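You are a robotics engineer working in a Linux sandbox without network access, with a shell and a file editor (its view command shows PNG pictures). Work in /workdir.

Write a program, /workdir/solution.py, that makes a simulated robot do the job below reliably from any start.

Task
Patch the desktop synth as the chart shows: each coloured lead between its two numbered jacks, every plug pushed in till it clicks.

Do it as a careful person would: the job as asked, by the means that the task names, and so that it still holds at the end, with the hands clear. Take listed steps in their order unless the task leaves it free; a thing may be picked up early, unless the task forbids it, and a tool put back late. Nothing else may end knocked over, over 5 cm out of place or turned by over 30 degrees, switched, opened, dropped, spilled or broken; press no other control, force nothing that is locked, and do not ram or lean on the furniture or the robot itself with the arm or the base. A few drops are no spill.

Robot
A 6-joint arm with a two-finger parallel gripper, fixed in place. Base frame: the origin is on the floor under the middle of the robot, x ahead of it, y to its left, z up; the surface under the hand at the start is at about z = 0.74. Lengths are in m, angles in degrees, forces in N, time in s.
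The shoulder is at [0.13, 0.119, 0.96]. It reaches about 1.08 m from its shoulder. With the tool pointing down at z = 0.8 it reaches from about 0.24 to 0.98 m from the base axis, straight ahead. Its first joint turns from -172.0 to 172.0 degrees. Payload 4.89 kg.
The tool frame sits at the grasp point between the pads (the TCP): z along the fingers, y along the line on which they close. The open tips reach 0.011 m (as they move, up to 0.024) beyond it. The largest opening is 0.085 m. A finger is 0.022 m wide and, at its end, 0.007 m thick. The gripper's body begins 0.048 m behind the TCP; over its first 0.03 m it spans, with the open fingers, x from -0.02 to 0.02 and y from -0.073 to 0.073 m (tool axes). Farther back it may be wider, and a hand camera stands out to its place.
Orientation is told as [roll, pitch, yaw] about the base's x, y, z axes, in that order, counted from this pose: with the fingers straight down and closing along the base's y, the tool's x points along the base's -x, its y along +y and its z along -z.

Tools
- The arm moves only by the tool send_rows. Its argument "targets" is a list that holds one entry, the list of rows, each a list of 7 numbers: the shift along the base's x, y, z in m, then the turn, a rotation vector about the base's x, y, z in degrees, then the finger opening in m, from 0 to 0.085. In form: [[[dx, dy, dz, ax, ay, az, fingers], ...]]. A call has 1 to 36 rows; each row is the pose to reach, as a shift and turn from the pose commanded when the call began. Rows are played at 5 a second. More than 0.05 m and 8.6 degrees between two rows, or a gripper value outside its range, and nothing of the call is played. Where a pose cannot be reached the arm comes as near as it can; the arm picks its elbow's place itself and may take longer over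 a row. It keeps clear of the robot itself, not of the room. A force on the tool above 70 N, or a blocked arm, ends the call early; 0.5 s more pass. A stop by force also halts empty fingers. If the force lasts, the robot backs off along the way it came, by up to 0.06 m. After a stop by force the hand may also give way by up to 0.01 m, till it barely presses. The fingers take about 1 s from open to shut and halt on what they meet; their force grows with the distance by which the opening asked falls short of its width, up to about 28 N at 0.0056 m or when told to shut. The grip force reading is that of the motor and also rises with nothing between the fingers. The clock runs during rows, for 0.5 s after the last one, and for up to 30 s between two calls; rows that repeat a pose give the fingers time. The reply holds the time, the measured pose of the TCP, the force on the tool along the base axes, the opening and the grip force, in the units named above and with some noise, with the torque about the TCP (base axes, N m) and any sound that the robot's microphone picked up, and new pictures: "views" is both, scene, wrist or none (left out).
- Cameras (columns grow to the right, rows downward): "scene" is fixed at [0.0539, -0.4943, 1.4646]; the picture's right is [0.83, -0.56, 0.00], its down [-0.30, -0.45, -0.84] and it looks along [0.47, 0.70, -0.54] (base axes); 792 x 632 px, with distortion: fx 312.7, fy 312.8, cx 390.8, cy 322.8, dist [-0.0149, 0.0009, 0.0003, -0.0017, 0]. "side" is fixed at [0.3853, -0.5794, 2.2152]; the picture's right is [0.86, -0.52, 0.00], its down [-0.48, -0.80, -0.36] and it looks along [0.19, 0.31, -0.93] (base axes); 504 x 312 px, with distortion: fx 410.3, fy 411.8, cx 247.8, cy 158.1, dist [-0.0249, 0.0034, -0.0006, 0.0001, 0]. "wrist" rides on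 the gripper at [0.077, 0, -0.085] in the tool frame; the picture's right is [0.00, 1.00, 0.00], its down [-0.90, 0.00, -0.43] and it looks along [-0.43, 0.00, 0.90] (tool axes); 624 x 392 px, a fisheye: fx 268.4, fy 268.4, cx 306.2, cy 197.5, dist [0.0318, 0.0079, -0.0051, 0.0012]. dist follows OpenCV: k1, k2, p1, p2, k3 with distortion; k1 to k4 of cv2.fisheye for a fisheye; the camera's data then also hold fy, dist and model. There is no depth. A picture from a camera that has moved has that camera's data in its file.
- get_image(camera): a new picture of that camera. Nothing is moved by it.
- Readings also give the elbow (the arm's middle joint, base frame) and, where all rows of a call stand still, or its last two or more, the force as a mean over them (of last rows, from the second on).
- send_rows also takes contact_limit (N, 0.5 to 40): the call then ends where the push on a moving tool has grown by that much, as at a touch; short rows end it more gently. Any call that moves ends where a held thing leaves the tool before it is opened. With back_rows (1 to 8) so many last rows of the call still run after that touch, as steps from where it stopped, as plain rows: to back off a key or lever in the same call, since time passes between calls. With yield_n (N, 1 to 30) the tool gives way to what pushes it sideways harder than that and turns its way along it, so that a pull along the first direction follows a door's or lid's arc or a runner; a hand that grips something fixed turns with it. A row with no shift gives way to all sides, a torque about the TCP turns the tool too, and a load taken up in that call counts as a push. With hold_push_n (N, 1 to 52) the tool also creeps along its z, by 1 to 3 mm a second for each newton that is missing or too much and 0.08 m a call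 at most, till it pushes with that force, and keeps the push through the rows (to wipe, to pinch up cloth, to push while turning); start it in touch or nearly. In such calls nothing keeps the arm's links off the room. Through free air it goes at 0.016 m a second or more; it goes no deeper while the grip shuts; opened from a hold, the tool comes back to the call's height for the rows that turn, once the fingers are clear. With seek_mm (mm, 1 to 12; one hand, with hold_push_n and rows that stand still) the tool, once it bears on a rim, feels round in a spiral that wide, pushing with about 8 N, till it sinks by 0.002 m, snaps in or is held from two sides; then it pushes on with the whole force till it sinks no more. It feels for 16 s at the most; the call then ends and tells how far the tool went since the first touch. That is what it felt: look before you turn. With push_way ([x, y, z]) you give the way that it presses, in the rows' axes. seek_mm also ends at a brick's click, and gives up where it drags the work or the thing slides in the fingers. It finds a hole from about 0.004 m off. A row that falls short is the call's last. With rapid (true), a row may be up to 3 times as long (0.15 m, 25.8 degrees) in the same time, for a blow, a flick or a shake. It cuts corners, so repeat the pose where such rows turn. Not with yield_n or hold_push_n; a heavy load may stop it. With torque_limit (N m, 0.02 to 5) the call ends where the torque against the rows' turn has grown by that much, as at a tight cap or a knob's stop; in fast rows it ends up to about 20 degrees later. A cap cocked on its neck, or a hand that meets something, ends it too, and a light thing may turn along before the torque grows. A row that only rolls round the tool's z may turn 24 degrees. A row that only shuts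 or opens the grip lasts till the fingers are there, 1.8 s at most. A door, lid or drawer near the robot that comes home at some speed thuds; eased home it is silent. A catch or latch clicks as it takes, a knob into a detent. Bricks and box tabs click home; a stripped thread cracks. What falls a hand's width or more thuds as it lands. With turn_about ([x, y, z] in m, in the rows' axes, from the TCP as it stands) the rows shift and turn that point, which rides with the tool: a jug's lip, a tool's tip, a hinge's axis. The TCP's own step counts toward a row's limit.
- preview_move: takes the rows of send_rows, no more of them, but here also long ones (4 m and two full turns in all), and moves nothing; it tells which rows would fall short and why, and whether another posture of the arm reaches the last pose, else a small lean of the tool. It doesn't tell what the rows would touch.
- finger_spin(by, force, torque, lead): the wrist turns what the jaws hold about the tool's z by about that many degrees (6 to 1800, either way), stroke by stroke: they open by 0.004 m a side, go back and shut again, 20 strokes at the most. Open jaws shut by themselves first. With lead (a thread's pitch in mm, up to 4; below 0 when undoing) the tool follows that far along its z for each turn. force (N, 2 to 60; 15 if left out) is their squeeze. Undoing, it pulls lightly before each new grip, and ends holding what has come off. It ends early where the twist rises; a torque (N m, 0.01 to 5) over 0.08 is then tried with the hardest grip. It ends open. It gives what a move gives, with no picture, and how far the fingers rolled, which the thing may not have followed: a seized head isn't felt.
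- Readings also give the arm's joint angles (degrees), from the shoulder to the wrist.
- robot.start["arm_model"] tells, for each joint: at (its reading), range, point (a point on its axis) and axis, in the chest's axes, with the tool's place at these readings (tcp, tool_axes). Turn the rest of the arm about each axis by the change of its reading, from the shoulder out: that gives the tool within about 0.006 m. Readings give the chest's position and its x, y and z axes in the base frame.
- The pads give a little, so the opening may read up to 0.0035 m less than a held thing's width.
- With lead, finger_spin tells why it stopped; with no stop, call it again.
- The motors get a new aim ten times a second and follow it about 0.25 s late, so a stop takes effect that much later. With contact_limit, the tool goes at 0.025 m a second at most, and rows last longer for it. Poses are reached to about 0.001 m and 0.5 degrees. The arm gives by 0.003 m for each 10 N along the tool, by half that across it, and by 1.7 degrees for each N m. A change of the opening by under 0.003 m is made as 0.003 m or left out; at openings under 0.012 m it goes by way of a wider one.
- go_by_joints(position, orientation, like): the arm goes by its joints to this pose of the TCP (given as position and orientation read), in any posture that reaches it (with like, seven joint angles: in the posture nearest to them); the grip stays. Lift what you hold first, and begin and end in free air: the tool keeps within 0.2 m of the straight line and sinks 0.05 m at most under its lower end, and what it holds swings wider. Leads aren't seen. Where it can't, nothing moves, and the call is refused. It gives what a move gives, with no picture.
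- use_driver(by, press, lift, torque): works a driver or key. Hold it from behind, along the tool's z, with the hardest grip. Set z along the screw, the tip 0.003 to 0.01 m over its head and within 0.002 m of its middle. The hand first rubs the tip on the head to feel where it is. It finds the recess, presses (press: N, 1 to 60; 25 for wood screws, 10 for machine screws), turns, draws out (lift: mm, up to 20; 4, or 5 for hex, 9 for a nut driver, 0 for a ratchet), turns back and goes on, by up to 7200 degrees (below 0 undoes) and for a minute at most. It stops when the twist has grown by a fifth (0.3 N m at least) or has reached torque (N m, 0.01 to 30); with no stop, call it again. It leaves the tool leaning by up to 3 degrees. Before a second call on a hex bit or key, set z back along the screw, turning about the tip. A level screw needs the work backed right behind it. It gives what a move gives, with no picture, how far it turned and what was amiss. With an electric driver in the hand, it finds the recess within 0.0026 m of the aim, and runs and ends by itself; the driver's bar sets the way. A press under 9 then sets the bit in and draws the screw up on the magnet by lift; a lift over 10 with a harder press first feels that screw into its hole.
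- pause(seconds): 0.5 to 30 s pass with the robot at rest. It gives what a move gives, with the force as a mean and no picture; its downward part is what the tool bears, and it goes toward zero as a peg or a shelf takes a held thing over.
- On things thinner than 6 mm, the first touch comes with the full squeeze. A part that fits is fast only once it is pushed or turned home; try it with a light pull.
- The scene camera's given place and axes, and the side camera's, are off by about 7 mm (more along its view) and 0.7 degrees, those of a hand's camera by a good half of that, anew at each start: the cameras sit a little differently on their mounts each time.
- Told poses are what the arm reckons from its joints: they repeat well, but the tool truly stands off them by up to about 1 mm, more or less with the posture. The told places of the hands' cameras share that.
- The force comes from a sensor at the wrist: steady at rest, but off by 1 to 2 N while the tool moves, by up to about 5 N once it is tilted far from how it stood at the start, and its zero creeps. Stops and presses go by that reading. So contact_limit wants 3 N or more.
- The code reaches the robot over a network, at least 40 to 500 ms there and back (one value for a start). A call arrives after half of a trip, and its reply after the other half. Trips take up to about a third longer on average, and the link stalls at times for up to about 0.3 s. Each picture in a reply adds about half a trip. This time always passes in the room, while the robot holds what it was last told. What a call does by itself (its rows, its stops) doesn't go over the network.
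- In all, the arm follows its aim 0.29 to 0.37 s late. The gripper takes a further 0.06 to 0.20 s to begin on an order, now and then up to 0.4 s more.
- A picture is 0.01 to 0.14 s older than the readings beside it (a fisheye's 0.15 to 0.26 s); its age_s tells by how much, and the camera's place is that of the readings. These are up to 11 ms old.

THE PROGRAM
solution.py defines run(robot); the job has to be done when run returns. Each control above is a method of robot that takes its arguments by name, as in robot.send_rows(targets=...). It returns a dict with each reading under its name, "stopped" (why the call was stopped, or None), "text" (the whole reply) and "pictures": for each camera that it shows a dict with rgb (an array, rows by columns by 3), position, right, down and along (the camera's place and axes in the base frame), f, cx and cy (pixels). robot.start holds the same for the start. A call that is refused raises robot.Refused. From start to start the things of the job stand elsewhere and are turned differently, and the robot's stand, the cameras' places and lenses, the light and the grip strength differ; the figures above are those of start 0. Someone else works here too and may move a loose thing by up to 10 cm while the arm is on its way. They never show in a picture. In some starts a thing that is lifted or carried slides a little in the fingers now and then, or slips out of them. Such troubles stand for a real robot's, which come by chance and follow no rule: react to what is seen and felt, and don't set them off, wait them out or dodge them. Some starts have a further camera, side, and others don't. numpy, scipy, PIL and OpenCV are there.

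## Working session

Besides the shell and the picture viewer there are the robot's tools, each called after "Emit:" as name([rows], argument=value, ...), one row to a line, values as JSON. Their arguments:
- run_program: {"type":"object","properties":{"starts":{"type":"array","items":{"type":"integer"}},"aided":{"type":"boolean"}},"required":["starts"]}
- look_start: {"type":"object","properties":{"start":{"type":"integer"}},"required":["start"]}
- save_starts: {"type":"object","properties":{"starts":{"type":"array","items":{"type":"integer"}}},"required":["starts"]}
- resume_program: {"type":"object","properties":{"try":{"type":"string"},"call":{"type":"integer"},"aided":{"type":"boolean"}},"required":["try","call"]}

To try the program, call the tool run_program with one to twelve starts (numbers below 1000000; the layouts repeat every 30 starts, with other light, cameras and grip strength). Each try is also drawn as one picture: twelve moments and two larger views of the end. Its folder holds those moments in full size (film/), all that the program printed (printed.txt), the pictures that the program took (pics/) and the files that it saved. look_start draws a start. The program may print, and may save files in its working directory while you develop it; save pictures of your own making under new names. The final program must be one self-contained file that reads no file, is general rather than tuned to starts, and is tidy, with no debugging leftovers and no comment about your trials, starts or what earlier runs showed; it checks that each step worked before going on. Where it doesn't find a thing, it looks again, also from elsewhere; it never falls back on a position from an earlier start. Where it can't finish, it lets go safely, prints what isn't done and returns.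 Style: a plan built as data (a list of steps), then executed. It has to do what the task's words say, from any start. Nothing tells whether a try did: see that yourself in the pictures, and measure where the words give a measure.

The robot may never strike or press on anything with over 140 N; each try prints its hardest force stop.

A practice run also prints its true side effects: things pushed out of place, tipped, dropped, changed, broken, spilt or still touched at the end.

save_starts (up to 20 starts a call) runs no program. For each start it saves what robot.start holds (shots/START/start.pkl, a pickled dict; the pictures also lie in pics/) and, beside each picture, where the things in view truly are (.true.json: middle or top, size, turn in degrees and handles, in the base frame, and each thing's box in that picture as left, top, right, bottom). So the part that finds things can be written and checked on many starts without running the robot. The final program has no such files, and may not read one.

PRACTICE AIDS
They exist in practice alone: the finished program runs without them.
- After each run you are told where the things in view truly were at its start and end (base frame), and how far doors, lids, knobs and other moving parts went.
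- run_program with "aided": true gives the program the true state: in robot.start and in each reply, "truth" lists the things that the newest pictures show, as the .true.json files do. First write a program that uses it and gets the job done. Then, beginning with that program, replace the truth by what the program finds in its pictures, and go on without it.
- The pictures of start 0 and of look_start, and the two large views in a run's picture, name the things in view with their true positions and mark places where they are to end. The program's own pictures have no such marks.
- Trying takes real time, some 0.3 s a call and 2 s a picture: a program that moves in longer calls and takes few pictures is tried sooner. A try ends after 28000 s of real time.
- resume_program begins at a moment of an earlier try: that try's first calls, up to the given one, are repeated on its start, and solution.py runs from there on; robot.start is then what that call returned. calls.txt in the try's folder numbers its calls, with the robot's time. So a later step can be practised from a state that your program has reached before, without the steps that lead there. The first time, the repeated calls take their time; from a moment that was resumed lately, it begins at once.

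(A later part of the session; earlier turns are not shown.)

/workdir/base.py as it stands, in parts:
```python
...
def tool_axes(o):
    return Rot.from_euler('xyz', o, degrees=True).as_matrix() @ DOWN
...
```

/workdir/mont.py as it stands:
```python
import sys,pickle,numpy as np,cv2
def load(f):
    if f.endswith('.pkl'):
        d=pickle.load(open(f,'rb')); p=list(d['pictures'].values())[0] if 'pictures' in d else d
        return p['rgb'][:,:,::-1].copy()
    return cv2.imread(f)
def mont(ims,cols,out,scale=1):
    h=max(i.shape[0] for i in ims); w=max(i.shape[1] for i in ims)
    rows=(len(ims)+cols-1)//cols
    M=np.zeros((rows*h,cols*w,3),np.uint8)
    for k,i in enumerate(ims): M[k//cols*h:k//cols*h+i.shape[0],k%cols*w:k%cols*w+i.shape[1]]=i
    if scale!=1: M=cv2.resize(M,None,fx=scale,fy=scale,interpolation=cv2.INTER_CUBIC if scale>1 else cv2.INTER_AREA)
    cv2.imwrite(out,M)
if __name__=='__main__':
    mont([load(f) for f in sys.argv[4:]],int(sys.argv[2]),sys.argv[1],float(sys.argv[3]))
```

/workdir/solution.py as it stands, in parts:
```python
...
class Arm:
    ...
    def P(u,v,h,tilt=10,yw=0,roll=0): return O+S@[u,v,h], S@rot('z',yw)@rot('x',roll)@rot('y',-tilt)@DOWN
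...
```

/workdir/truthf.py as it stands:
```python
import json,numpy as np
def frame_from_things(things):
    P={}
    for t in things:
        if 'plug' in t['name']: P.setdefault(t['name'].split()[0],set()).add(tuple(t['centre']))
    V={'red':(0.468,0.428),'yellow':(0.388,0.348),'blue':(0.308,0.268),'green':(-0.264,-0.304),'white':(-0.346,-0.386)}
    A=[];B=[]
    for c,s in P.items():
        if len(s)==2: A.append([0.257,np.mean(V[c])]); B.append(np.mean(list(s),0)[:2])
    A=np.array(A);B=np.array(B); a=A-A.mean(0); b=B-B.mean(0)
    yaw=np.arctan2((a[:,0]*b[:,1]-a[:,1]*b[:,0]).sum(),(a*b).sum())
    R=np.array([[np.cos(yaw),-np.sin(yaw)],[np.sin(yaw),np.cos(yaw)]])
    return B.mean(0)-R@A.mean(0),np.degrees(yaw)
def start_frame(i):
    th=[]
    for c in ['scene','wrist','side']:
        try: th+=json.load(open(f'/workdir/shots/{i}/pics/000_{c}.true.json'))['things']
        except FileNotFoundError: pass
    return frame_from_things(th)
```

Emit:
run_program(starts=[1,9,11,17], aided=true)

```text
start 1: the program ran to its end; ended at 22 s after 8 calls; force stops 0; side effects: none; picture: runs/007_start1/film.png
truly, at the start (base frame, m): red synth lead middle [0.58, 0.187, 0.758]; red synth plug middle [0.683, 0.209, 0.762], turned -89.0 degrees; red synth plug middle [0.684, 0.169, 0.762], turned -89.0 degrees; yellow synth lead middle [0.582, 0.107, 0.758]; yellow synth plug middle [0.684, 0.129, 0.762], turned -89.0 degrees; yellow synth plug middle [0.685, 0.089, 0.762], turned -89.0 degrees; blue synth lead middle [0.583, 0.028, 0.758]; blue synth plug middle [0.686, 0.049, 0.762], turned -89.0 degrees; blue synth plug middle [0.686, 0.009, 0.762], turned -89.0 degrees; green synth lead middle [0.592, -0.545, 0.758]; green synth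 plug middle [0.695, -0.523, 0.762], turned -89.0 degrees; green synth plug middle [0.696, -0.563, 0.762], turned -89.0 degrees; white synth lead middle [0.593, -0.627, 0.758]; white synth plug middle [0.697, -0.605, 0.762], turned -89.0 degrees; white synth plug middle [0.697, -0.645, 0.762], turned -89.0 degrees; desktop synth middle [0.472, -0.263, 0.821], turned -89.0 degrees
truly, at the end (base frame, m): red synth lead middle [0.58, 0.187, 0.758]; red synth plug middle [0.683, 0.209, 0.762], turned -89.0 degrees; red synth plug middle [0.684, 0.169, 0.762], turned -89.0 degrees; yellow synth lead middle [0.582, 0.107, 0.758]; yellow synth plug middle [0.684, 0.129, 0.762], turned -89.0 degrees; yellow synth plug middle [0.685, 0.089, 0.762], turned -89.0 degrees; blue synth lead middle [0.583, 0.028, 0.758]; blue synth plug middle [0.686, 0.049, 0.762], turned -89.0 degrees; blue synth plug middle [0.686, 0.009, 0.762], turned -89.0 degrees; green synth lead middle [0.592, -0.545, 0.758]; green synth plug middle [0.695, -0.523, 0.762], turned -89.0 degrees; green synth plug middle [0.696, -0.563, 0.762], turned -89.0 degrees; white synth lead middle [0.593, -0.627, 0.758]; white synth plug middle [0.697, -0.605, 0.762], turned -89.0 degrees; white synth plug middle [0.697, -0.645, 0.762], turned -89.0 degrees; desktop synth middle [0.472, -0.263, 0.821], turned -89.0 degrees
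[ 0.433852   -0.26327869] 0.9567606984768344
p0 t: 1.9 | position: [0.3738, -0.2637, 0.9599] | orientation: [-0.1, -14.9, 0.8] | wrist_force: [-0.2, -0.4, 0.3] | mean force: [0.3, -0.11, 0.09] | width: 0.0853 | grasp_force: 0.0 | joint angles: [-67.9, -14.2, 0.0, 132.8, 124.2, 76.2, -68.0]
p1 t: 4.1 | position: [0.3652, -0.3843, 0.8898] | orientation: [15.9, -17.2, 18.0] | wrist_force: [-0.5, -1.2, 0.1] | mean force: [-0.53, -1.63, -0.22] | width: 0.0853 | grasp_force: 0.2 | joint angles: [-75.4, 14.4, 0.0, 111.4, 108.3, 74.5, -98.2]
p2 t: 6.2 | position: [0.3889, -0.2646, 0.8701] | orientation: [-0.1, -10.2, 1.1] | wrist_force: [-0.2, -0.1, 0.4] | mean force: [0.0, 0.05, 0.38] | width: 0.0853 | grasp_force: 0.0 | joint angles: [-62.9, -0.4, 0.0, 137.0, 141.2, 80.9, -63.6]
p3 t: 8.4 | position: [0.3713, -0.145, 0.8902] | orientation: [-15.1, -11.7, -18.0] | wrist_force: [0.0, 1.1, 0.1] | mean force: [-0.39, 1.55, 0.35] | width: 0.0853 | grasp_force: 0.1 | joint angles: [-40.9, -14.7, 0.0, 150.3, 152.2, 99.4, -22.7]
c t: 12.1 | position: [0.6487, 0.0411, 1.0301] | orientation: [0.1, -34.8, 0.8] | wrist_force: [-1.0, -0.2, 0.2] | mean force: [-0.2, 0.0, 0.8] | width: 0.0853 | grasp_force: 0.1 | joint angles: [-12.4, 2.6, 0.0, 120.1, 156.8, 82.4, -10.8]
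l t: 14.2 | position: [0.6576, 0.1104, 0.9103] | orientation: [0.1, -10.2, 0.7] | wrist_force: [0.0, 0.1, 0.2] | mean force: [-0.07, 0.31, -0.1] | width: 0.0853 | grasp_force: 0.0 | joint angles: [-2.5, 18.5, 0.0, 107.8, 136.5, 89.4, -3.2]
r t: 19.6 | position: [0.6693, -0.5796, 0.9096] | orientation: [0.0, -9.9, 0.8] | wrist_force: [-0.5, 0.4, 0.3] | mean force: [-0.05, -0.06, -0.15] | width: 0.0853 | grasp_force: 0.1 | joint angles: [-55.1, 49.2, 0.0, 55.5, 110.3, 81.8, -55.5]
h t: 21.5 | position: [0.6743, -0.6052, 0.8099] | orientation: [0.0, -9.8, 0.8] | wrist_force: [-0.2, 0.3, 0.2] | mean force: [-0.11, -0.07, 0.09] | width: 0.0279 | grasp_force: 0.0 | joint angles: [-55.9, 57.9, 0.0, 54.1, 117.4, 81.8, -56.2]

start 9: the program ran to its end; ended at 22 s after 8 calls; force stops 0; side effects: none; picture: runs/007_start9/film.png
truly, at the start (base frame, m): red synth lead middle [0.578, 0.315, 0.758]; red synth plug middle [0.68, 0.336, 0.762], turned -90.0 degrees; red synth plug middle [0.681, 0.296, 0.762], turned -89.0 degrees; yellow synth lead middle [0.578, 0.235, 0.758]; yellow synth plug middle [0.681, 0.256, 0.762], turned -90.0 degrees; yellow synth plug middle [0.682, 0.216, 0.762], turned -89.0 degrees; blue synth lead middle [0.579, 0.155, 0.758]; blue synth plug middle [0.682, 0.176, 0.762], turned -90.0 degrees; blue synth plug middle [0.682, 0.136, 0.762], turned -89.0 degrees; green synth lead middle [0.584, -0.417, 0.758]; green synth plug middle [0.687, -0.396, 0.762], turned -90.0 degrees; green synth plug middle [0.687, -0.436, 0.762], turned -89.0 degrees; white synth lead middle [0.584, -0.499, 0.758]; white synth plug middle [0.688, -0.478, 0.762], turned -90.0 degrees; white synth plug middle [0.688, -0.518, 0.762],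 turned -89.0 degrees; desktop synth middle [0.466, -0.134, 0.821], turned -89.0 degrees
truly, at the end (base frame, m): red synth lead middle [0.578, 0.315, 0.758]; yellow synth lead middle [0.578, 0.235, 0.758]; green synth lead middle [0.584, -0.417, 0.758]; green synth plug middle [0.687, -0.396, 0.762], turned -90.0 degrees; green synth plug middle [0.687, -0.436, 0.762], turned -89.0 degrees; white synth lead middle [0.584, -0.499, 0.758]; white synth plug middle [0.688, -0.478, 0.762], turned -90.0 degrees; white synth plug middle [0.688, -0.518, 0.762], turned -89.0 degrees; heated propagator lamp switch middle [0.53, -0.814, 0.885], turned to -0.0 degrees (shut 0.0, open 48.0); desktop synth middle [0.466, -0.134, 0.821], turned -89.0 degrees; synth patching board middle [0.565, -0.093, 0.767], turned -89.0 degrees; heated propagator warmth selector middle [0.45, -0.821, 0.894], turned to 0.0 degrees (shut 0.0, open 150.0)
truly, parts that move: heated propagator lamp switch turns from 0 (shut) to 48 (open) degrees: -0 at the start, -0 to -0 on the way, -0 at the end; heated propagator warmth selector turns from 0 (shut) to 150 (open) degrees: 0 at the start, 0 to 0 on the way, 0 at the end
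[ 0.42762083 -0.13429066] 0.5114950834609685
p0 t: 2.6 | position: [0.3673, -0.1347, 0.9603] | orientation: [-0.1, -15.1, 0.4] | wrist_force: [-0.4, 0.6, -0.6] | mean force: [-0.12, -0.01, -0.56] | width: 0.0852 | grasp_force: 0.1 | joint angles: [-57.6, -30.9, 0.0, 142.6, 119.9, 77.3, -57.1]
p1 t: 4.8 | position: [0.3589, -0.2548, 0.8899] | orientation: [15.9, -17.4, 17.7] | wrist_force: [-0.2, 0.9, -0.4] | mean force: [-0.35, 0.28, -0.59] | width: 0.0852 | grasp_force: 0.0 | joint angles: [-71.8, -0.1, 0.0, 128.7, 112.1, 73.1, -94.3]
p2 t: 6.9 | position: [0.3821, -0.1342, 0.8705] | orientation: [0.0, -10.3, 0.4] | wrist_force: [0.0, -0.3, 0.2] | mean force: [0.15, 0.04, 0.04] | width: 0.0852 | grasp_force: 0.1 | joint angles: [-51.5, -13.4, 0.0, 148.1, 141.1, 81.9, -51.4]
p3 t: 9.1 | position: [0.3665, -0.015, 0.89] | orientation: [-15.4, -11.7, -18.1] | wrist_force: [0.3, -0.3, 0.1] | mean force: [0.03, 0.15, 0.17] | width: 0.0852 | grasp_force: 0.0 | joint angles: [-15.6, -18.3, 0.0, 150.7, 143.5, 105.8, 2.5]
c t: 12.8 | position: [0.6445, 0.1679, 1.0299] | orientation: [-0.2, -34.9, 0.4] | wrist_force: [-0.2, 0.9, -0.1] | mean force: [0.89, 1.2, -0.07] | width: 0.0852 | grasp_force: 0.1 | joint angles: [4.3, 6.1, 0.0, 116.5, 157.4, 92.4, 3.2]
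l t: 14.9 | position: [0.6544, 0.2375, 0.91] | orientation: [-0.2, -10.0, 0.5] | wrist_force: [-0.1, 0.5, -0.1] | mean force: [0.3, 0.83, -0.47] | width: 0.0852 | grasp_force: 0.0 | joint angles: [10.4, 22.7, 0.0, 101.6, 134.0, 91.9, 9.8]
r t: 20.3 | position: [0.6607, -0.4523, 0.9098] | orientation: [0.0, -10.1, 0.5] | wrist_force: [-0.5, 0.3, 0.1] | mean force: [0.22, -0.14, -0.16] | width: 0.0852 | grasp_force: 0.1 | joint angles: [-49.8, 36.3, 0.0, 78.7, 121.4, 82.2, -49.9]
h t: 22.2 | position: [0.6653, -0.478, 0.8102] | orientation: [0.2, -9.9, 0.5] | wrist_force: [-0.1, 0.3, 0.0] | mean force: [0.13, 0.11, -0.34] | width: 0.0281 | grasp_force: 0.0 | joint angles: [-50.8, 45.6, 0.0, 78.5, 130.2, 82.2, -50.9]

start 11: the program ran to its end; ended at 21 s after 8 calls; force stops 0; side effects: none; picture: runs/007_start11/film.png
truly, at the start (base frame, m): red synth lead middle [0.773, -0.121, 0.758]; red synth plug middle [0.86, -0.18, 0.762], turned -135.0 degrees; red synth plug middle [0.832, -0.208, 0.762], turned -135.0 degrees; yellow synth lead middle [0.717, -0.177, 0.758]; yellow synth plug middle [0.804, -0.236, 0.762], turned -135.0 degrees; yellow synth plug middle [0.775, -0.265, 0.762], turned -135.0 degrees; blue synth lead middle [0.66, -0.233, 0.758]; blue synth plug middle [0.747, -0.293, 0.762], turned -135.0 degrees; blue synth plug middle [0.719, -0.321, 0.762], turned -135.0 degrees; green synth lead middle [0.255, -0.638, 0.758]; green synth plug middle [0.342, -0.697, 0.762], turned -135.0 degrees; green synth plug middle [0.314, -0.725, 0.762], turned -135.0 degrees; white synth lead middle [0.196, -0.696, 0.758]; white synth plug middle [0.284, -0.755, 0.762], turned -135.0 degrees; white synth plug middle [0.256,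 -0.783, 0.762], turned -135.0 degrees; cress seedling middle [-0.191, -0.615, 0.913], turned 35.0 degrees
truly, at the end (base frame, m): red synth lead middle [0.773, -0.121, 0.758]; red synth plug middle [0.86, -0.18, 0.762], turned -135.0 degrees; red synth plug middle [0.832, -0.208, 0.762], turned -135.0 degrees; yellow synth lead middle [0.717, -0.177, 0.758]; yellow synth plug middle [0.804, -0.236, 0.762], turned -135.0 degrees; yellow synth plug middle [0.775, -0.265, 0.762], turned -135.0 degrees; blue synth lead middle [0.66, -0.233, 0.758]; blue synth plug middle [0.747, -0.293, 0.762], turned -135.0 degrees; blue synth plug middle [0.719, -0.321, 0.762], turned -135.0 degrees; green synth lead middle [0.255, -0.638, 0.758]; green synth plug middle [0.342, -0.697, 0.762], turned -135.0 degrees; green synth plug middle [0.314, -0.725, 0.762], turned -135.0 degrees; white synth lead middle [0.196, -0.696, 0.758]; white synth plug middle [0.284, -0.755, 0.762], turned -135.0 degrees; white synth plug middle [0.256, -0.783, 0.762], turned -135.0 degrees; heated propagator lamp switch middle [-0.059, -0.88, 0.885], turned to -0.0 degrees (shut 0.0, open 48.0)
truly, parts that move: heated propagator lamp switch turns from 0 (shut) to 48 (open) degrees: -0 at the start, -0 to -0 on the way, -0 at the end
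[ 0.34748503 -0.3285348 ] -45.056871481390694
p0 t: 2.9 | position: [0.3048, -0.2859, 0.96] | orientation: [0.1, -15.1, -45.0] | wrist_force: [0.0, -0.5, 0.2] | mean force: [0.79, -0.15, 0.09] | width: 0.0851 | grasp_force: 0.1 | joint angles: [-75.7, -22.3, 0.0, 139.9, 130.7, 82.3, -29.8]
p1 t: 4.8 | position: [0.2128, -0.3637, 0.8896] | orientation: [15.7, -17.6, -27.8] | wrist_force: [-0.1, 0.0, 1.1] | mean force: [-0.27, -0.26, 0.78] | width: 0.0851 | grasp_force: 0.1 | joint angles: [-101.1, -3.7, 0.0, 134.0, 119.4, 69.2, -77.8]
p2 t: 6.7 | position: [0.3157, -0.2965, 0.8701] | orientation: [0.0, -10.1, -45.0] | wrist_force: [0.1, -0.2, 0.3] | mean force: [0.64, -0.23, 0.31] | width: 0.0851 | grasp_force: 0.1 | joint angles: [-72.3, -5.4, 0.0, 143.2, 146.9, 85.4, -26.9]
p3 t: 8.6 | position: [0.3897, -0.2009, 0.8898] | orientation: [-15.5, -11.9, -63.8] | wrist_force: [0.2, -0.9, -1.3] | mean force: [0.21, -0.21, -1.08] | width: 0.0851 | grasp_force: 0.1 | joint angles: [-39.6, -2.0, 0.0, 136.4, 138.7, 109.0, 25.1]
c t: 12.1 | position: [0.7147, -0.2719, 1.0297] | orientation: [0.0, -35.1, -45.2] | wrist_force: [1.0, 0.3, -0.2] | mean force: [1.71, -0.06, -0.02] | width: 0.0851 | grasp_force: 0.0 | joint angles: [-30.5, 19.4, 0.0, 99.4, 153.0, 98.4, 12.1]
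l t: 14.0 | position: [0.7712, -0.2291, 0.9097] | orientation: [-0.1, -10.0, -45.1] | wrist_force: [-0.5, -0.3, 0.4] | mean force: [-0.18, -0.02, 0.0] | width: 0.0851 | grasp_force: 0.0 | joint angles: [-27.2, 35.6, 0.0, 80.7, 125.9, 93.1, 17.7]
r t: 19.1 | position: [0.2829, -0.7168, 0.9099] | orientation: [0.0, -10.1, -45.1] | wrist_force: [0.0, -0.6, 0.9] | mean force: [-0.05, -0.91, 0.43] | width: 0.0851 | grasp_force: 0.1 | joint angles: [-85.1, 35.8, 0.0, 79.9, 123.5, 83.6, -39.6]
h t: 20.8 | position: [0.268, -0.7391, 0.8098] | orientation: [0.1, -9.9, -45.1] | wrist_force: [0.0, -0.4, 0.2] | mean force: [0.29, -0.61, -0.23] | width: 0.0277 | grasp_force: 0.0 | joint angles: [-86.5, 44.9, 0.0, 80.3, 132.5, 83.4, -41.0]

start 17: the program ran to its end; ended at 25 s after 8 calls; force stops 0; side effects: none; picture: runs/007_start17/film.png
truly, at the start (base frame, m): red synth lead middle [0.699, 0.257, 0.758]; red synth plug middle [0.802, 0.278, 0.762], turned -90.0 degrees; red synth plug middle [0.802, 0.237, 0.762], turned -90.0 degrees; yellow synth lead middle [0.699, 0.177, 0.758]; yellow synth plug middle [0.802, 0.198, 0.762], turned -90.0 degrees; yellow synth plug middle [0.802, 0.158, 0.762], turned -90.0 degrees; blue synth lead middle [0.699, 0.098, 0.758]; blue synth plug middle [0.802, 0.118, 0.762], turned -90.0 degrees; blue synth plug middle [0.802, 0.078, 0.762], turned -90.0 degrees; green synth lead middle [0.7, -0.475, 0.758]; green synth plug middle [0.804, -0.454, 0.762], turned -90.0 degrees; green synth plug middle [0.804, -0.495, 0.762], turned -90.0 degrees; white synth lead middle [0.7, -0.557, 0.758]; white synth plug middle [0.804, -0.536, 0.762], turned -90.0 degrees; white synth plug middle [0.804, -0.577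, 0.762], turned -90.0 degrees; kitchen scale tare button middle [0.644, 0.495, 0.899], slid to -0.0 (shut 0.0, open 0.002)
truly, at the end (base frame, m): green synth lead middle [0.7, -0.475, 0.758]; green synth plug middle [0.804, -0.454, 0.762], turned -90.0 degrees; green synth plug middle [0.804, -0.495, 0.762], turned -90.0 degrees; white synth lead middle [0.7, -0.557, 0.758]; white synth plug middle [0.804, -0.536, 0.762], turned -90.0 degrees; white synth plug middle [0.804, -0.577, 0.762], turned -90.0 degrees; desktop synth middle [0.584, -0.191, 0.821], turned -90.0 degrees; synth patching board middle [0.684, -0.151, 0.767], turned -90.0 degrees; short red pane middle [0.503, -0.365, 0.565], turned 0.0 degrees; short orange pane middle [0.503, -0.32, 0.565], turned 0.0 degrees
truly, parts that move: kitchen scale tare button slides from 0 (shut) to 2 (open) mm: -0 at the start, -0 to -0 on the way, -0 at the end
[ 0.54605581 -0.19102082] 0.1607801787016843
p0 t: 3.3 | position: [0.486, -0.1911, 0.9596] | orientation: [0.1, -15.1, 0.1] | wrist_force: [0.2, 0.1, -0.2] | mean force: [0.53, -0.7, -0.21] | width: 0.0851 | grasp_force: 0.1 | joint angles: [-46.9, -5.8, 0.0, 127.8, 132.4, 79.0, -46.0]
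p1 t: 5.7 | position: [0.4762, -0.3112, 0.8898] | orientation: [15.7, -17.5, 17.5] | wrist_force: [0.9, 0.0, -0.7] | mean force: [0.59, -0.36, -0.68] | width: 0.0851 | grasp_force: 0.0 | joint angles: [-61.2, 15.4, 0.0, 111.5, 114.1, 70.4, -83.4]
p2 t: 8.3 | position: [0.5014, -0.1912, 0.87] | orientation: [0.0, -10.1, 0.1] | wrist_force: [0.0, -0.2, 0.1] | mean force: [0.15, -0.02, 0.03] | width: 0.0851 | grasp_force: 0.1 | joint angles: [-43.2, 7.4, 0.0, 129.5, 144.2, 83.1, -42.9]
p3 t: 10.7 | position: [0.4859, -0.071, 0.8901] | orientation: [-15.2, -11.7, -18.5] | wrist_force: [-0.7, -0.2, 0.2] | mean force: [-0.91, 0.18, 0.36] | width: 0.0851 | grasp_force: 0.0 | joint angles: [-19.0, 1.7, 0.0, 135.3, 148.8, 105.1, -0.5]
c t: 14.7 | position: [0.7655, 0.11, 1.0306] | orientation: [-0.2, -34.8, 0.3] | wrist_force: [0.6, 0.3, -1.1] | mean force: [1.37, 0.46, -0.69] | width: 0.0851 | grasp_force: 0.0 | joint angles: [-2.4, 18.8, 0.0, 100.2, 153.8, 88.7, -2.2]
l t: 17.1 | position: [0.7747, 0.1797, 0.9093] | orientation: [-0.2, -10.1, 0.1] | wrist_force: [0.0, -0.2, 0.0] | mean force: [0.2, 0.15, -0.4] | width: 0.0851 | grasp_force: 0.1 | joint angles: [3.9, 34.0, 0.0, 83.7, 127.8, 90.8, 3.8]
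r t: 22.9 | position: [0.7769, -0.5106, 0.9097] | orientation: [0.0, -10.1, 0.1] | wrist_force: [-0.1, 0.1, 0.0] | mean force: [0.22, -0.23, -0.26] | width: 0.0851 | grasp_force: 0.1 | joint angles: [-46.2, 55.4, 0.0, 44.3, 106.6, 82.7, -45.9]
h t: 25.1 | position: [0.7817, -0.5363, 0.8101] | orientation: [0.1, -10.0, 0.1] | wrist_force: [0.2, 0.0, 0.0] | mean force: [0.45, -0.21, -0.31] | width: 0.0282 | grasp_force: 0.0 | joint angles: [-47.2, 63.6, 0.0, 43.0, 113.4, 82.6, -46.9]
```

```bash
cd /workdir; ls -d runs/* | tail -4; ls -l --time-style=full-iso runs/*/printed.txt; grep -h -E "STOP" $(ls -d runs/*|tail -4 | sed 's/$/\/printed.txt/') | cut -c1-500; cat $(ls -d runs/*|tail -1)/printed.txt | cut -c1-200
```

```text
runs/007_start1
runs/007_start11
runs/007_start17
runs/007_start9
-rw-r--r-- 1 agent agent  7128 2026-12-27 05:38:07.121264265 +0000 runs/004_start0/printed.txt
-rw-r--r-- 1 agent agent  6371 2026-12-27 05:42:30.625451666 +0000 runs/005_start0/printed.txt
-rw-r--r-- 1 agent agent 10562 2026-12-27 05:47:44.557288620 +0000 runs/006_start0/printed.txt
-rw-r--r-- 1 agent agent  1998 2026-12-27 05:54:53.405306708 +0000 runs/007_start1/printed.txt
-rw-r--r-- 1 agent agent  2017 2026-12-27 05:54:50.957306605 +0000 runs/007_start11/printed.txt
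-rw-r--r-- 1 agent agent  1988 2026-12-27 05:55:03.181307120 +0000 runs/007_start17/printed.txt
-rw-r--r-- 1 agent agent  1993 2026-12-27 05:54:56.793306851 +0000 runs/007_start9/printed.txt
[ 0.42762083 -0.13429066] 0.5114950834609685
p0 t: 2.6 | position: [0.3673, -0.1347, 0.9603] | orientation: [-0.1, -15.1, 0.4] | wrist_force: [-0.4, 0.6, -0.6] | mean force: [-0.12, -0.01, -0.56] | width: 0.0852 | grasp_force: 0.1 | joint angles
p1 t: 4.8 | position: [0.3589, -0.2548, 0.8899] | orientation: [15.9, -17.4, 17.7] | wrist_force: [-0.2, 0.9, -0.4] | mean force: [-0.35, 0.28, -0.59] | width: 0.0852 | grasp_force: 0.0 | joint angles
p2 t: 6.9 | position: [0.3821, -0.1342, 0.8705] | orientation: [0.0, -10.3, 0.4] | wrist_force: [0.0, -0.3, 0.2] | mean force: [0.15, 0.04, 0.04] | width: 0.0852 | grasp_force: 0.1 | joint angles: [-5
p3 t: 9.1 | position: [0.3665, -0.015, 0.89] | orientation: [-15.4, -11.7, -18.1] | wrist_force: [0.3, -0.3, 0.1] | mean force: [0.03, 0.15, 0.17] | width: 0.0852 | grasp_force: 0.0 | joint angles: [-
c t: 12.8 | position: [0.6445, 0.1679, 1.0299] | orientation: [-0.2, -34.9, 0.4] | wrist_force: [-0.2, 0.9, -0.1] | mean force: [0.89, 1.2, -0.07] | width: 0.0852 | grasp_force: 0.1 | joint angles: [4
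l t: 14.9 | position: [0.6544, 0.2375, 0.91] | orientation: [-0.2, -10.0, 0.5] | wrist_force: [-0.1, 0.5, -0.1] | mean force: [0.3, 0.83, -0.47] | width: 0.0852 | grasp_force: 0.0 | joint angles: [10.
r t: 20.3 | position: [0.6607, -0.4523, 0.9098] | orientation: [0.0, -10.1, 0.5] | wrist_force: [-0.5, 0.3, 0.1] | mean force: [0.22, -0.14, -0.16] | width: 0.0852 | grasp_force: 0.1 | joint angles: [
h t: 22.2 | position: [0.6653, -0.478, 0.8102] | orientation: [0.2, -9.9, 0.5] | wrist_force: [-0.1, 0.3, 0.0] | mean force: [0.13, 0.11, -0.34] | width: 0.0281 | grasp_force: 0.0 | joint angles: [-50
```

```bash
cd /workdir; python3 mont.py v/a.png 4 0.75 runs/007_start{1,9,11,17}/{p0,p1,p2,p3}.pkl;  python3 mont.py v/b.png 4 0.75 runs/007_start{1,9,11,17}/{c,l,r,h}.pkl
```

```text
(no output)
```

View /workdir/v/a.png

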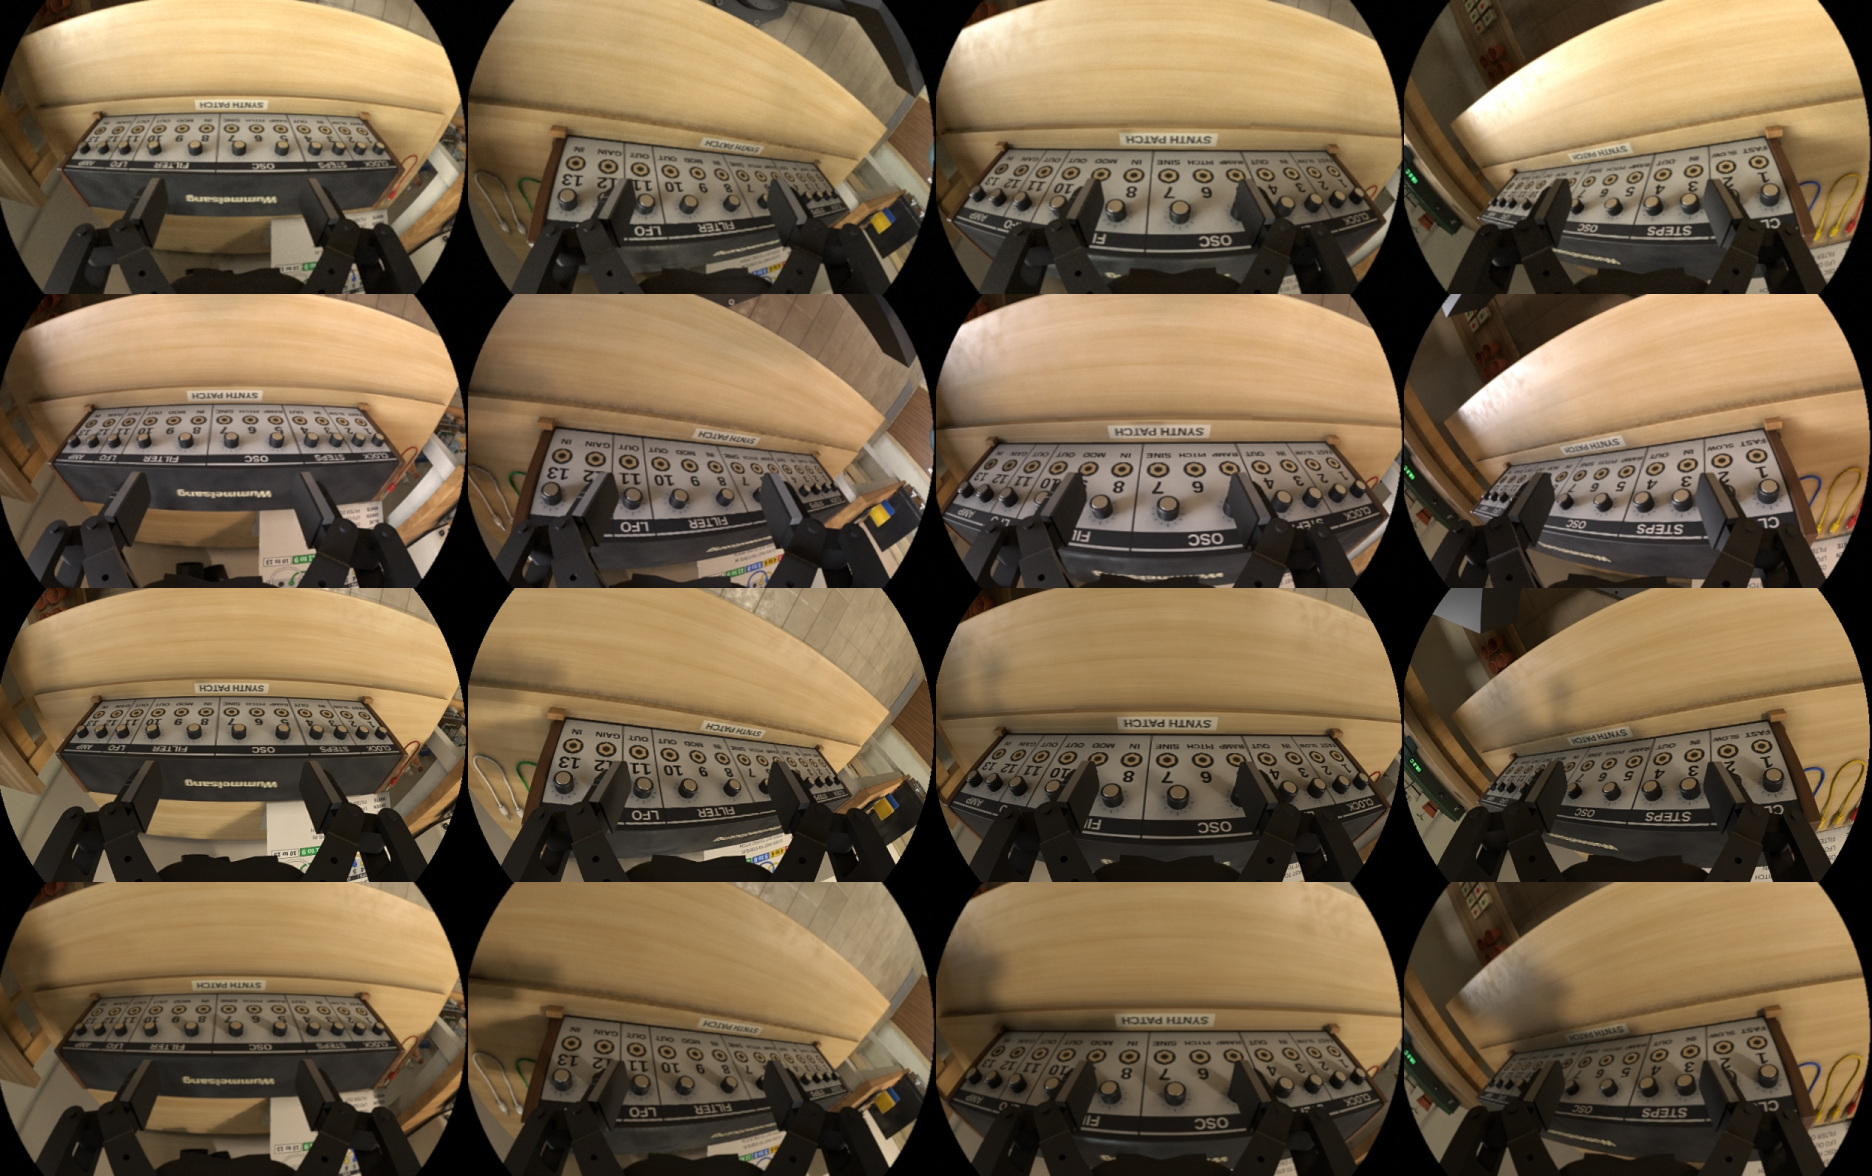

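View /workdir/v/b.png

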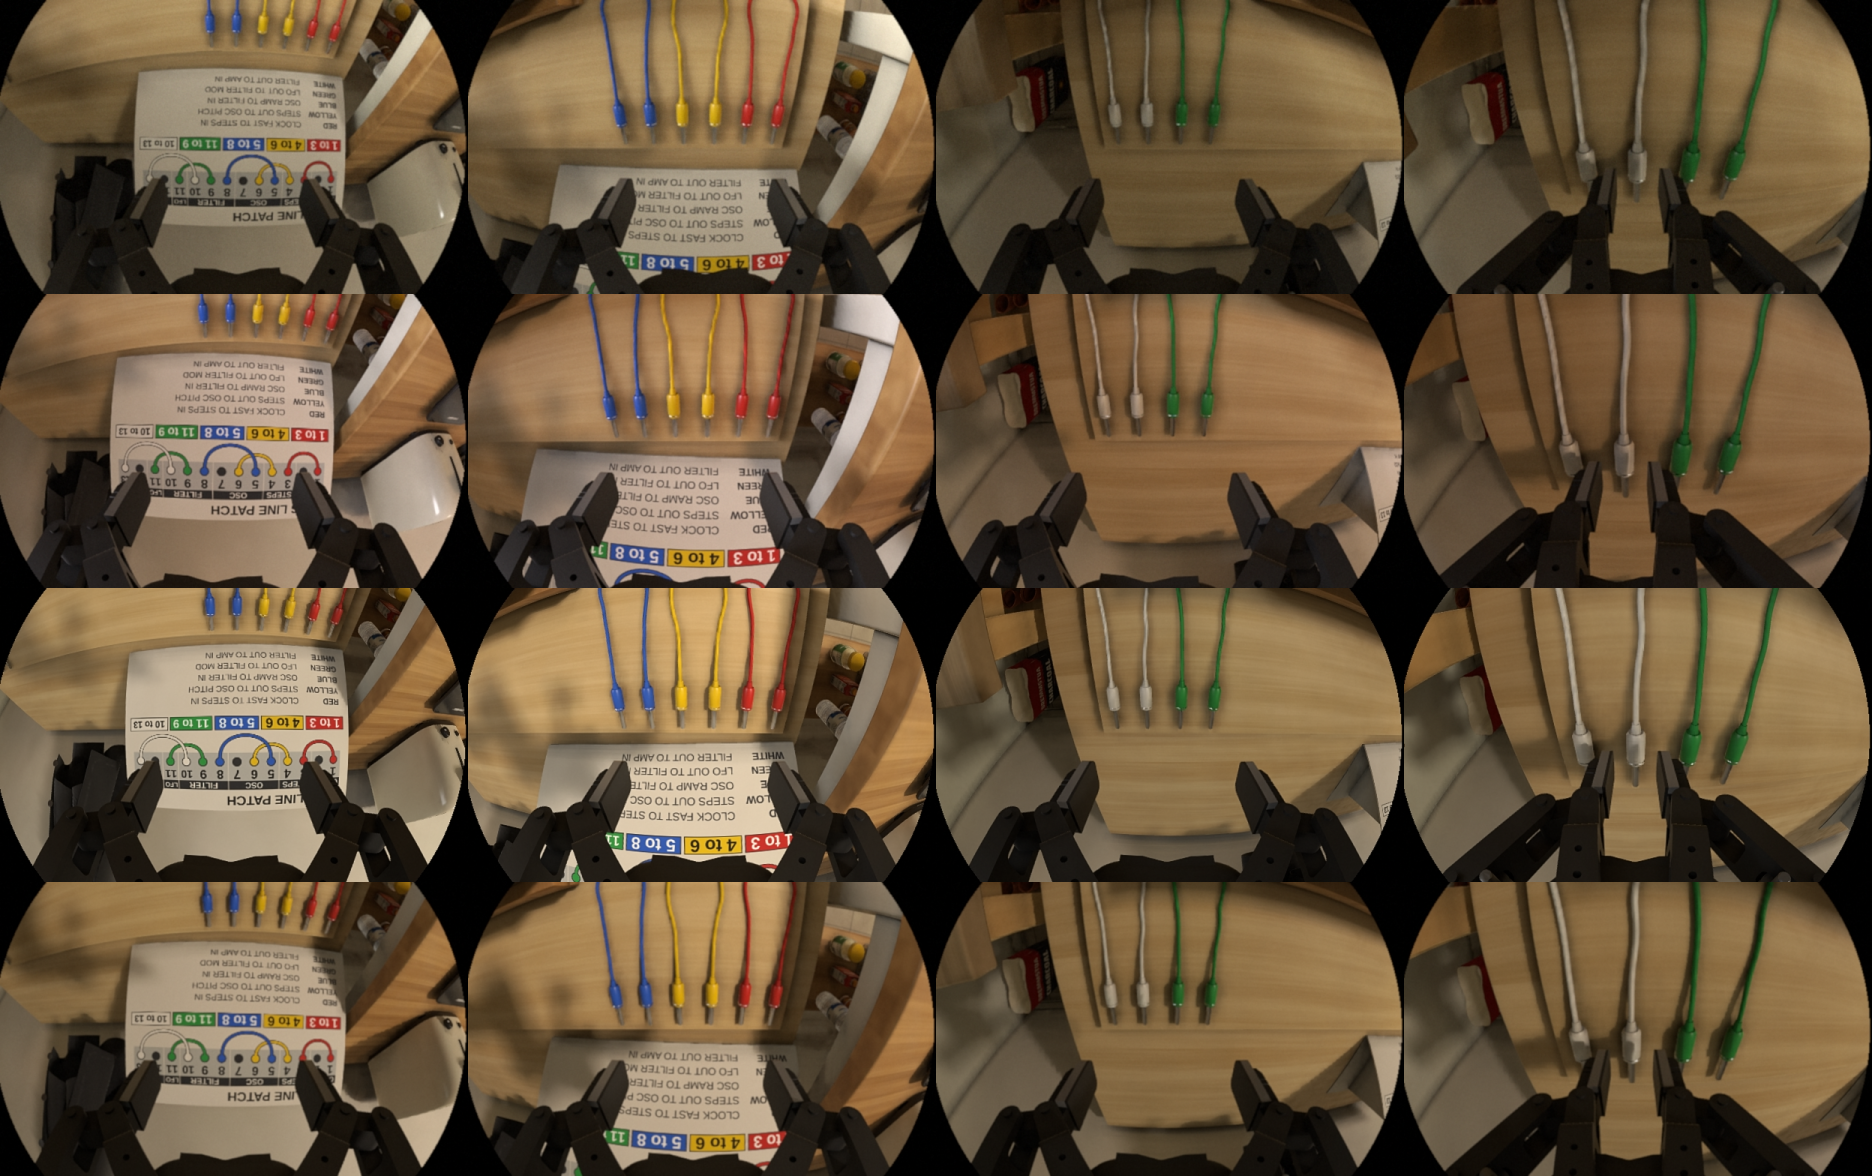

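```bash
cd /workdir; cat > vis.py <<'E'
import numpy as np, cv2, pickle
from scipy.optimize import least_squares
from scipy.spatial.transform import Rotation as Rot
JACKS=13; PITCH=0.034
UP=np.array([0.,0,1])
def rot(axis, deg):
    return Rot.from_euler(axis, deg, degrees=True).as_matrix()
class View:
    def __init__(s,pic,fix=np.zeros(6)):
        s.pic=pic; s.rgb=pic['rgb']; s.fisheye=pic.get('model')=='fisheye'
        s.told=Rot.from_matrix(np.stack([pic['right'],pic['down'],pic['along']],1)).as_matrix()
        s.k=np.asarray(pic['dist'],float); s.f=np.array([pic['f'],pic['fy']]); s.c=np.array([pic['cx'],pic['cy']])
        s.mend(fix)
    def mend(s,fix):
        s.p=np.asarray(s.pic['position'],float)+s.told@fix[:3]; s.R=s.told@Rot.from_rotvec(fix[3:]).as_matrix(); return s
    def project(s,P):
        d=(np.asarray(P,float)-s.p)@s.R; k=s.k
        r=np.hypot(d[...,0],d[...,1])+1e-12; t=np.arctan2(r,d[...,2])
        if s.fisheye:
            q=t*t; g=t*(1+q*(k[0]+q*(k[1]+q*(k[2]+q*k[3]))))
        else:
            t=np.tan(np.minimum(t,1.2)); q=t*t; g=t*(1+q*(k[0]+q*(k[1]+q*k[4])))
        return d[...,:2]*(g/r)[...,None]*s.f+s.c
    def rays(s,uv):
        d=(np.asarray(uv,float)-s.c)/s.f; k=s.k; r=np.hypot(d[...,0],d[...,1])+1e-12; t=r
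        for _ in range(6):
            q=t*t; t=r/(1+q*(k[0]+q*(k[1]+q*(k[2]+q*k[3]))))
        return np.concatenate([d*(np.sin(t)/r)[...,None],np.cos(t)[...,None]],-1)@s.R.T
    def onto(s,uv,point,normal):
        d=s.rays(uv); return s.p+d*(((point-s.p)@normal)/(d@normal))[...,None]
    def sample(s,P,img=None,how=cv2.INTER_LINEAR):
        m=s.project(P).astype(np.float32)
        return cv2.remap(s.rgb if img is None else img,m[...,0],m[...,1],how)
def grid(o,a,b,ra,rb,res):
    A,B=np.meshgrid(np.arange(ra[0],ra[1],res),np.arange(rb[0],rb[1],res))
    return o+A[...,None]*a+B[...,None]*b
def peaks(m,least,size):
    ys,xs=np.nonzero((m>=cv2.dilate(m,np.ones((size,size),np.uint8)))&(m>least))
    k=(ys>0)&(xs>0)&(ys<m.shape[0]-1)&(xs<m.shape[1]-1); ys,xs=ys[k],xs[k]
    def top(a,b,c): return 0.5*(a-c)/np.minimum(a-2*b+c,-1e-9)
    return np.stack([xs+top(m[ys,xs-1],m[ys,xs],m[ys,xs+1]),ys+top(m[ys-1,xs],m[ys,xs],m[ys+1,xs])],1),m[ys,xs]
def ring_match(img,res,rings,blur):
    n=int(rings[-1][0]/res); g=np.arange(-n,n+1)*res; r=np.hypot(*np.meshgrid(g,g))
    T=np.full(r.shape,rings[-1][1],np.float32)
    for rad,val in rings[::-1]: T+=(val-T)*np.clip((rad-r)/res+0.5,0,1)
    T=cv2.GaussianBlur(T,(0,0),blur/res); W=(r<=rings[-1][0]).astype(np.float32); W/=W.sum()
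    T=T-(T*W).sum(); F=lambda im,k: cv2.filter2D(im,-1,k)
    var=np.maximum(F(img*img,W)-F(img,W)**2,0)+4
    return F(img,T*W)/np.sqrt(var*(T*T*W).sum())
JACK_RINGS=[(0.0036,0.1),(0.0079,0.8),(0.0105,0.2),(0.0125,1.0)]
def jack_marks(view,O,S,reach,least=0.5):
    res=0.0007; P=grid(O,S[:,1],UP,(-0.22-reach,0.22+reach),(-0.015-reach,0.015+reach),res)
    img=view.sample(P,view.rgb[...,:2].astype(np.float32).mean(2),cv2.INTER_CUBIC)
    m=ring_match(img,res,JACK_RINGS,0.0008)
    xy,sc=peaks(m,least,15)
    return view.project(P[0,0]+xy[:,:1]*res*S[:,1]+xy[:,1:]*res*UP),sc
def find_row(pts,along,pitch,slack):
    best=None; k=np.linspace(0,1,JACKS)[:,None]
    for a in pts:
        d=pts-a; L=np.linalg.norm(d,axis=1)
        for b in pts[(np.abs(L/(JACKS-1)/pitch-1)<slack)&(d@along>0.96*L)]:
            e=np.linalg.norm((a+k*(b-a))[:,None]-pts,axis=2)/pitch
            sc=np.clip(1-(e.min(1)/0.15)**2,0,1).sum()
            if best is None or sc>best[0]: best=(sc,a,b)
    return best
def jack_places(O,S): return O+((JACKS-1)/2-np.arange(JACKS))[:,None]*PITCH*S[:,1]
def first_fix(view,O,S):
    uv,sc=jack_marks(view,O,S,0.07,0.4)
    row=find_row(view.onto(uv,O,UP),-S[:,1],PITCH,0.2) if len(uv) else None
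    if row is None or row[0]<9.5: return None
    _,a,b=row; k=PITCH*(JACKS-1)/np.linalg.norm(a-b)
    return view.p+((a+b)/2-view.p)*k, rot('z',np.degrees(np.arctan2(-(a-b)[0],(a-b)[1]))),row[0]
def match_jacks(view,O,S,tol):
    uv,sc=jack_marks(view,O,S,tol,0.6); J=jack_places(O,S)
    if not len(uv): return np.zeros(0,int),uv
    e=np.linalg.norm(J[:,None]-view.onto(uv,O,S[:,0]),axis=2); ok=e.min(1)<tol
    return np.nonzero(ok)[0],uv[e.argmin(1)[ok]]
def calibrate(views,O,S,fix,tols=(0.014,0.004)):
    x=np.r_[fix,O,np.arctan2(S[1,0],S[0,0]),np.zeros(3*len(views))]
    for tol in tols:
        seen=[match_jacks(v.mend(x[:6]),x[6:9],rot('z',np.degrees(x[9])),tol) for v in views]
        def err(x):
            J=jack_places(x[6:9],rot('z',np.degrees(x[9])))
            return np.concatenate([(v.mend(x[:6]).project(J[i]+d)-uv).ravel()/0.2 for v,(i,uv),d in zip(views,seen,x[10:].reshape(-1,3))]+[x[:3]/0.004,x[3:6]/0.007,x[10:]/0.0002])
        r=least_squares(err,x,loss='soft_l1',f_scale=2,x_scale=0.001); x=r.x
    n=sum(len(i) for i,_ in seen)
    return x[:6],x[6:9],rot('z',np.degrees(x[9])),[len(i) for i,_ in seen],np.sqrt(np.mean(r.fun[:2*n]**2))*0.2,x[10:]
def LP(f):
    d=pickle.load(open(f,'rb')); return d['pictures']['wrist']
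E
cat > t_cal.py <<'E'
from vis import *
from truthf import *
from base import tool_axes
import time
np.set_printoptions(precision=2,suppress=True,linewidth=200)
ims=[]
for i in (1,9,11,17):
    o,yaw=start_frame(i); O=np.r_[o,0.8]; S=rot('z',yaw)
    V=[View(LP(f'runs/007_start{i}/p{k}.pkl')) for k in range(4)]
    t=time.time()
    O1,S1,sc=first_fix(V[0],O+[0.015,-0.02,0.0],rot('z',yaw+3))
    print(i,'first',(O1-O)*1000,sc,time.time()-t)
    fix,O2,S2,n,rms,d=calibrate(V,O1,S1,np.zeros(6))
    print('   ',fix[:3]*1000,np.degrees(fix[3:]),(O2-O)*1000,np.degrees(np.arctan2(S2[1,0],S2[0,0]))-yaw,n,rms,d*1000,time.time()-t)
    pickle.dump((fix,O2,S2),open(f'runs/007_start{i}/cal.pkl','wb'))
    for nm in ('l','h'):
      r=pickle.load(open(f'runs/007_start{i}/{nm}.pkl','rb')); v=View(r['pictures']['wrist'],fix); R=tool_axes(r['orientation']); w=r['width']
      im=cv2.resize(v.rgb[200:320,170:450],None,fx=3,fy=3,interpolation=cv2.INTER_CUBIC)
      im=(255*(im/255.)**0.6).astype(np.uint8)
      tip=0.011 if w>0.08 else 0.0233
      for sy in (1,-1):
        for sx in (1,-1):
          for dy in (0,0.007):
            for dz in (0,0.0375):
              uv=v.project(np.array(r['position'])+R@[sx*0.011,sy*(w/2+dy),tip-dz]); q=(uv-[170,200]+.5)*3-.5
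              cv2.circle(im,tuple(int(round(a)) for a in q),2,(0,255,0),-1)
      ims.append(im[:,:,::-1])
from mont import mont
mont(ims,2,'v/a.png')
E
python3 t_cal.py
```

```text
1 first [ 0.44  3.47 -4.16] 12.849672556032287 0.07300710678100586
    [-1.44  0.46 -1.93] [-0.13 -0.07 -0.2 ] [-0.23  0.94 -1.88] -0.09620538531633738 [13, 12, 13, 10] 0.056956798140013344 [ 0.05 -0.12  0.04  0.08 -0.04 -0.   -0.2   0.23 -0.03  0.06 -0.05 -0.01] 0.2793130874633789Traceback (most recent call last):
  File "/workdir/t_cal.py", line 11, in <module>
    O1,S1,sc=first_fix(V[0],O+[0.015,-0.02,0.0],rot('z',yaw+3))
    ^^^^^^^^
TypeError: cannot unpack non-iterable NoneType object
```

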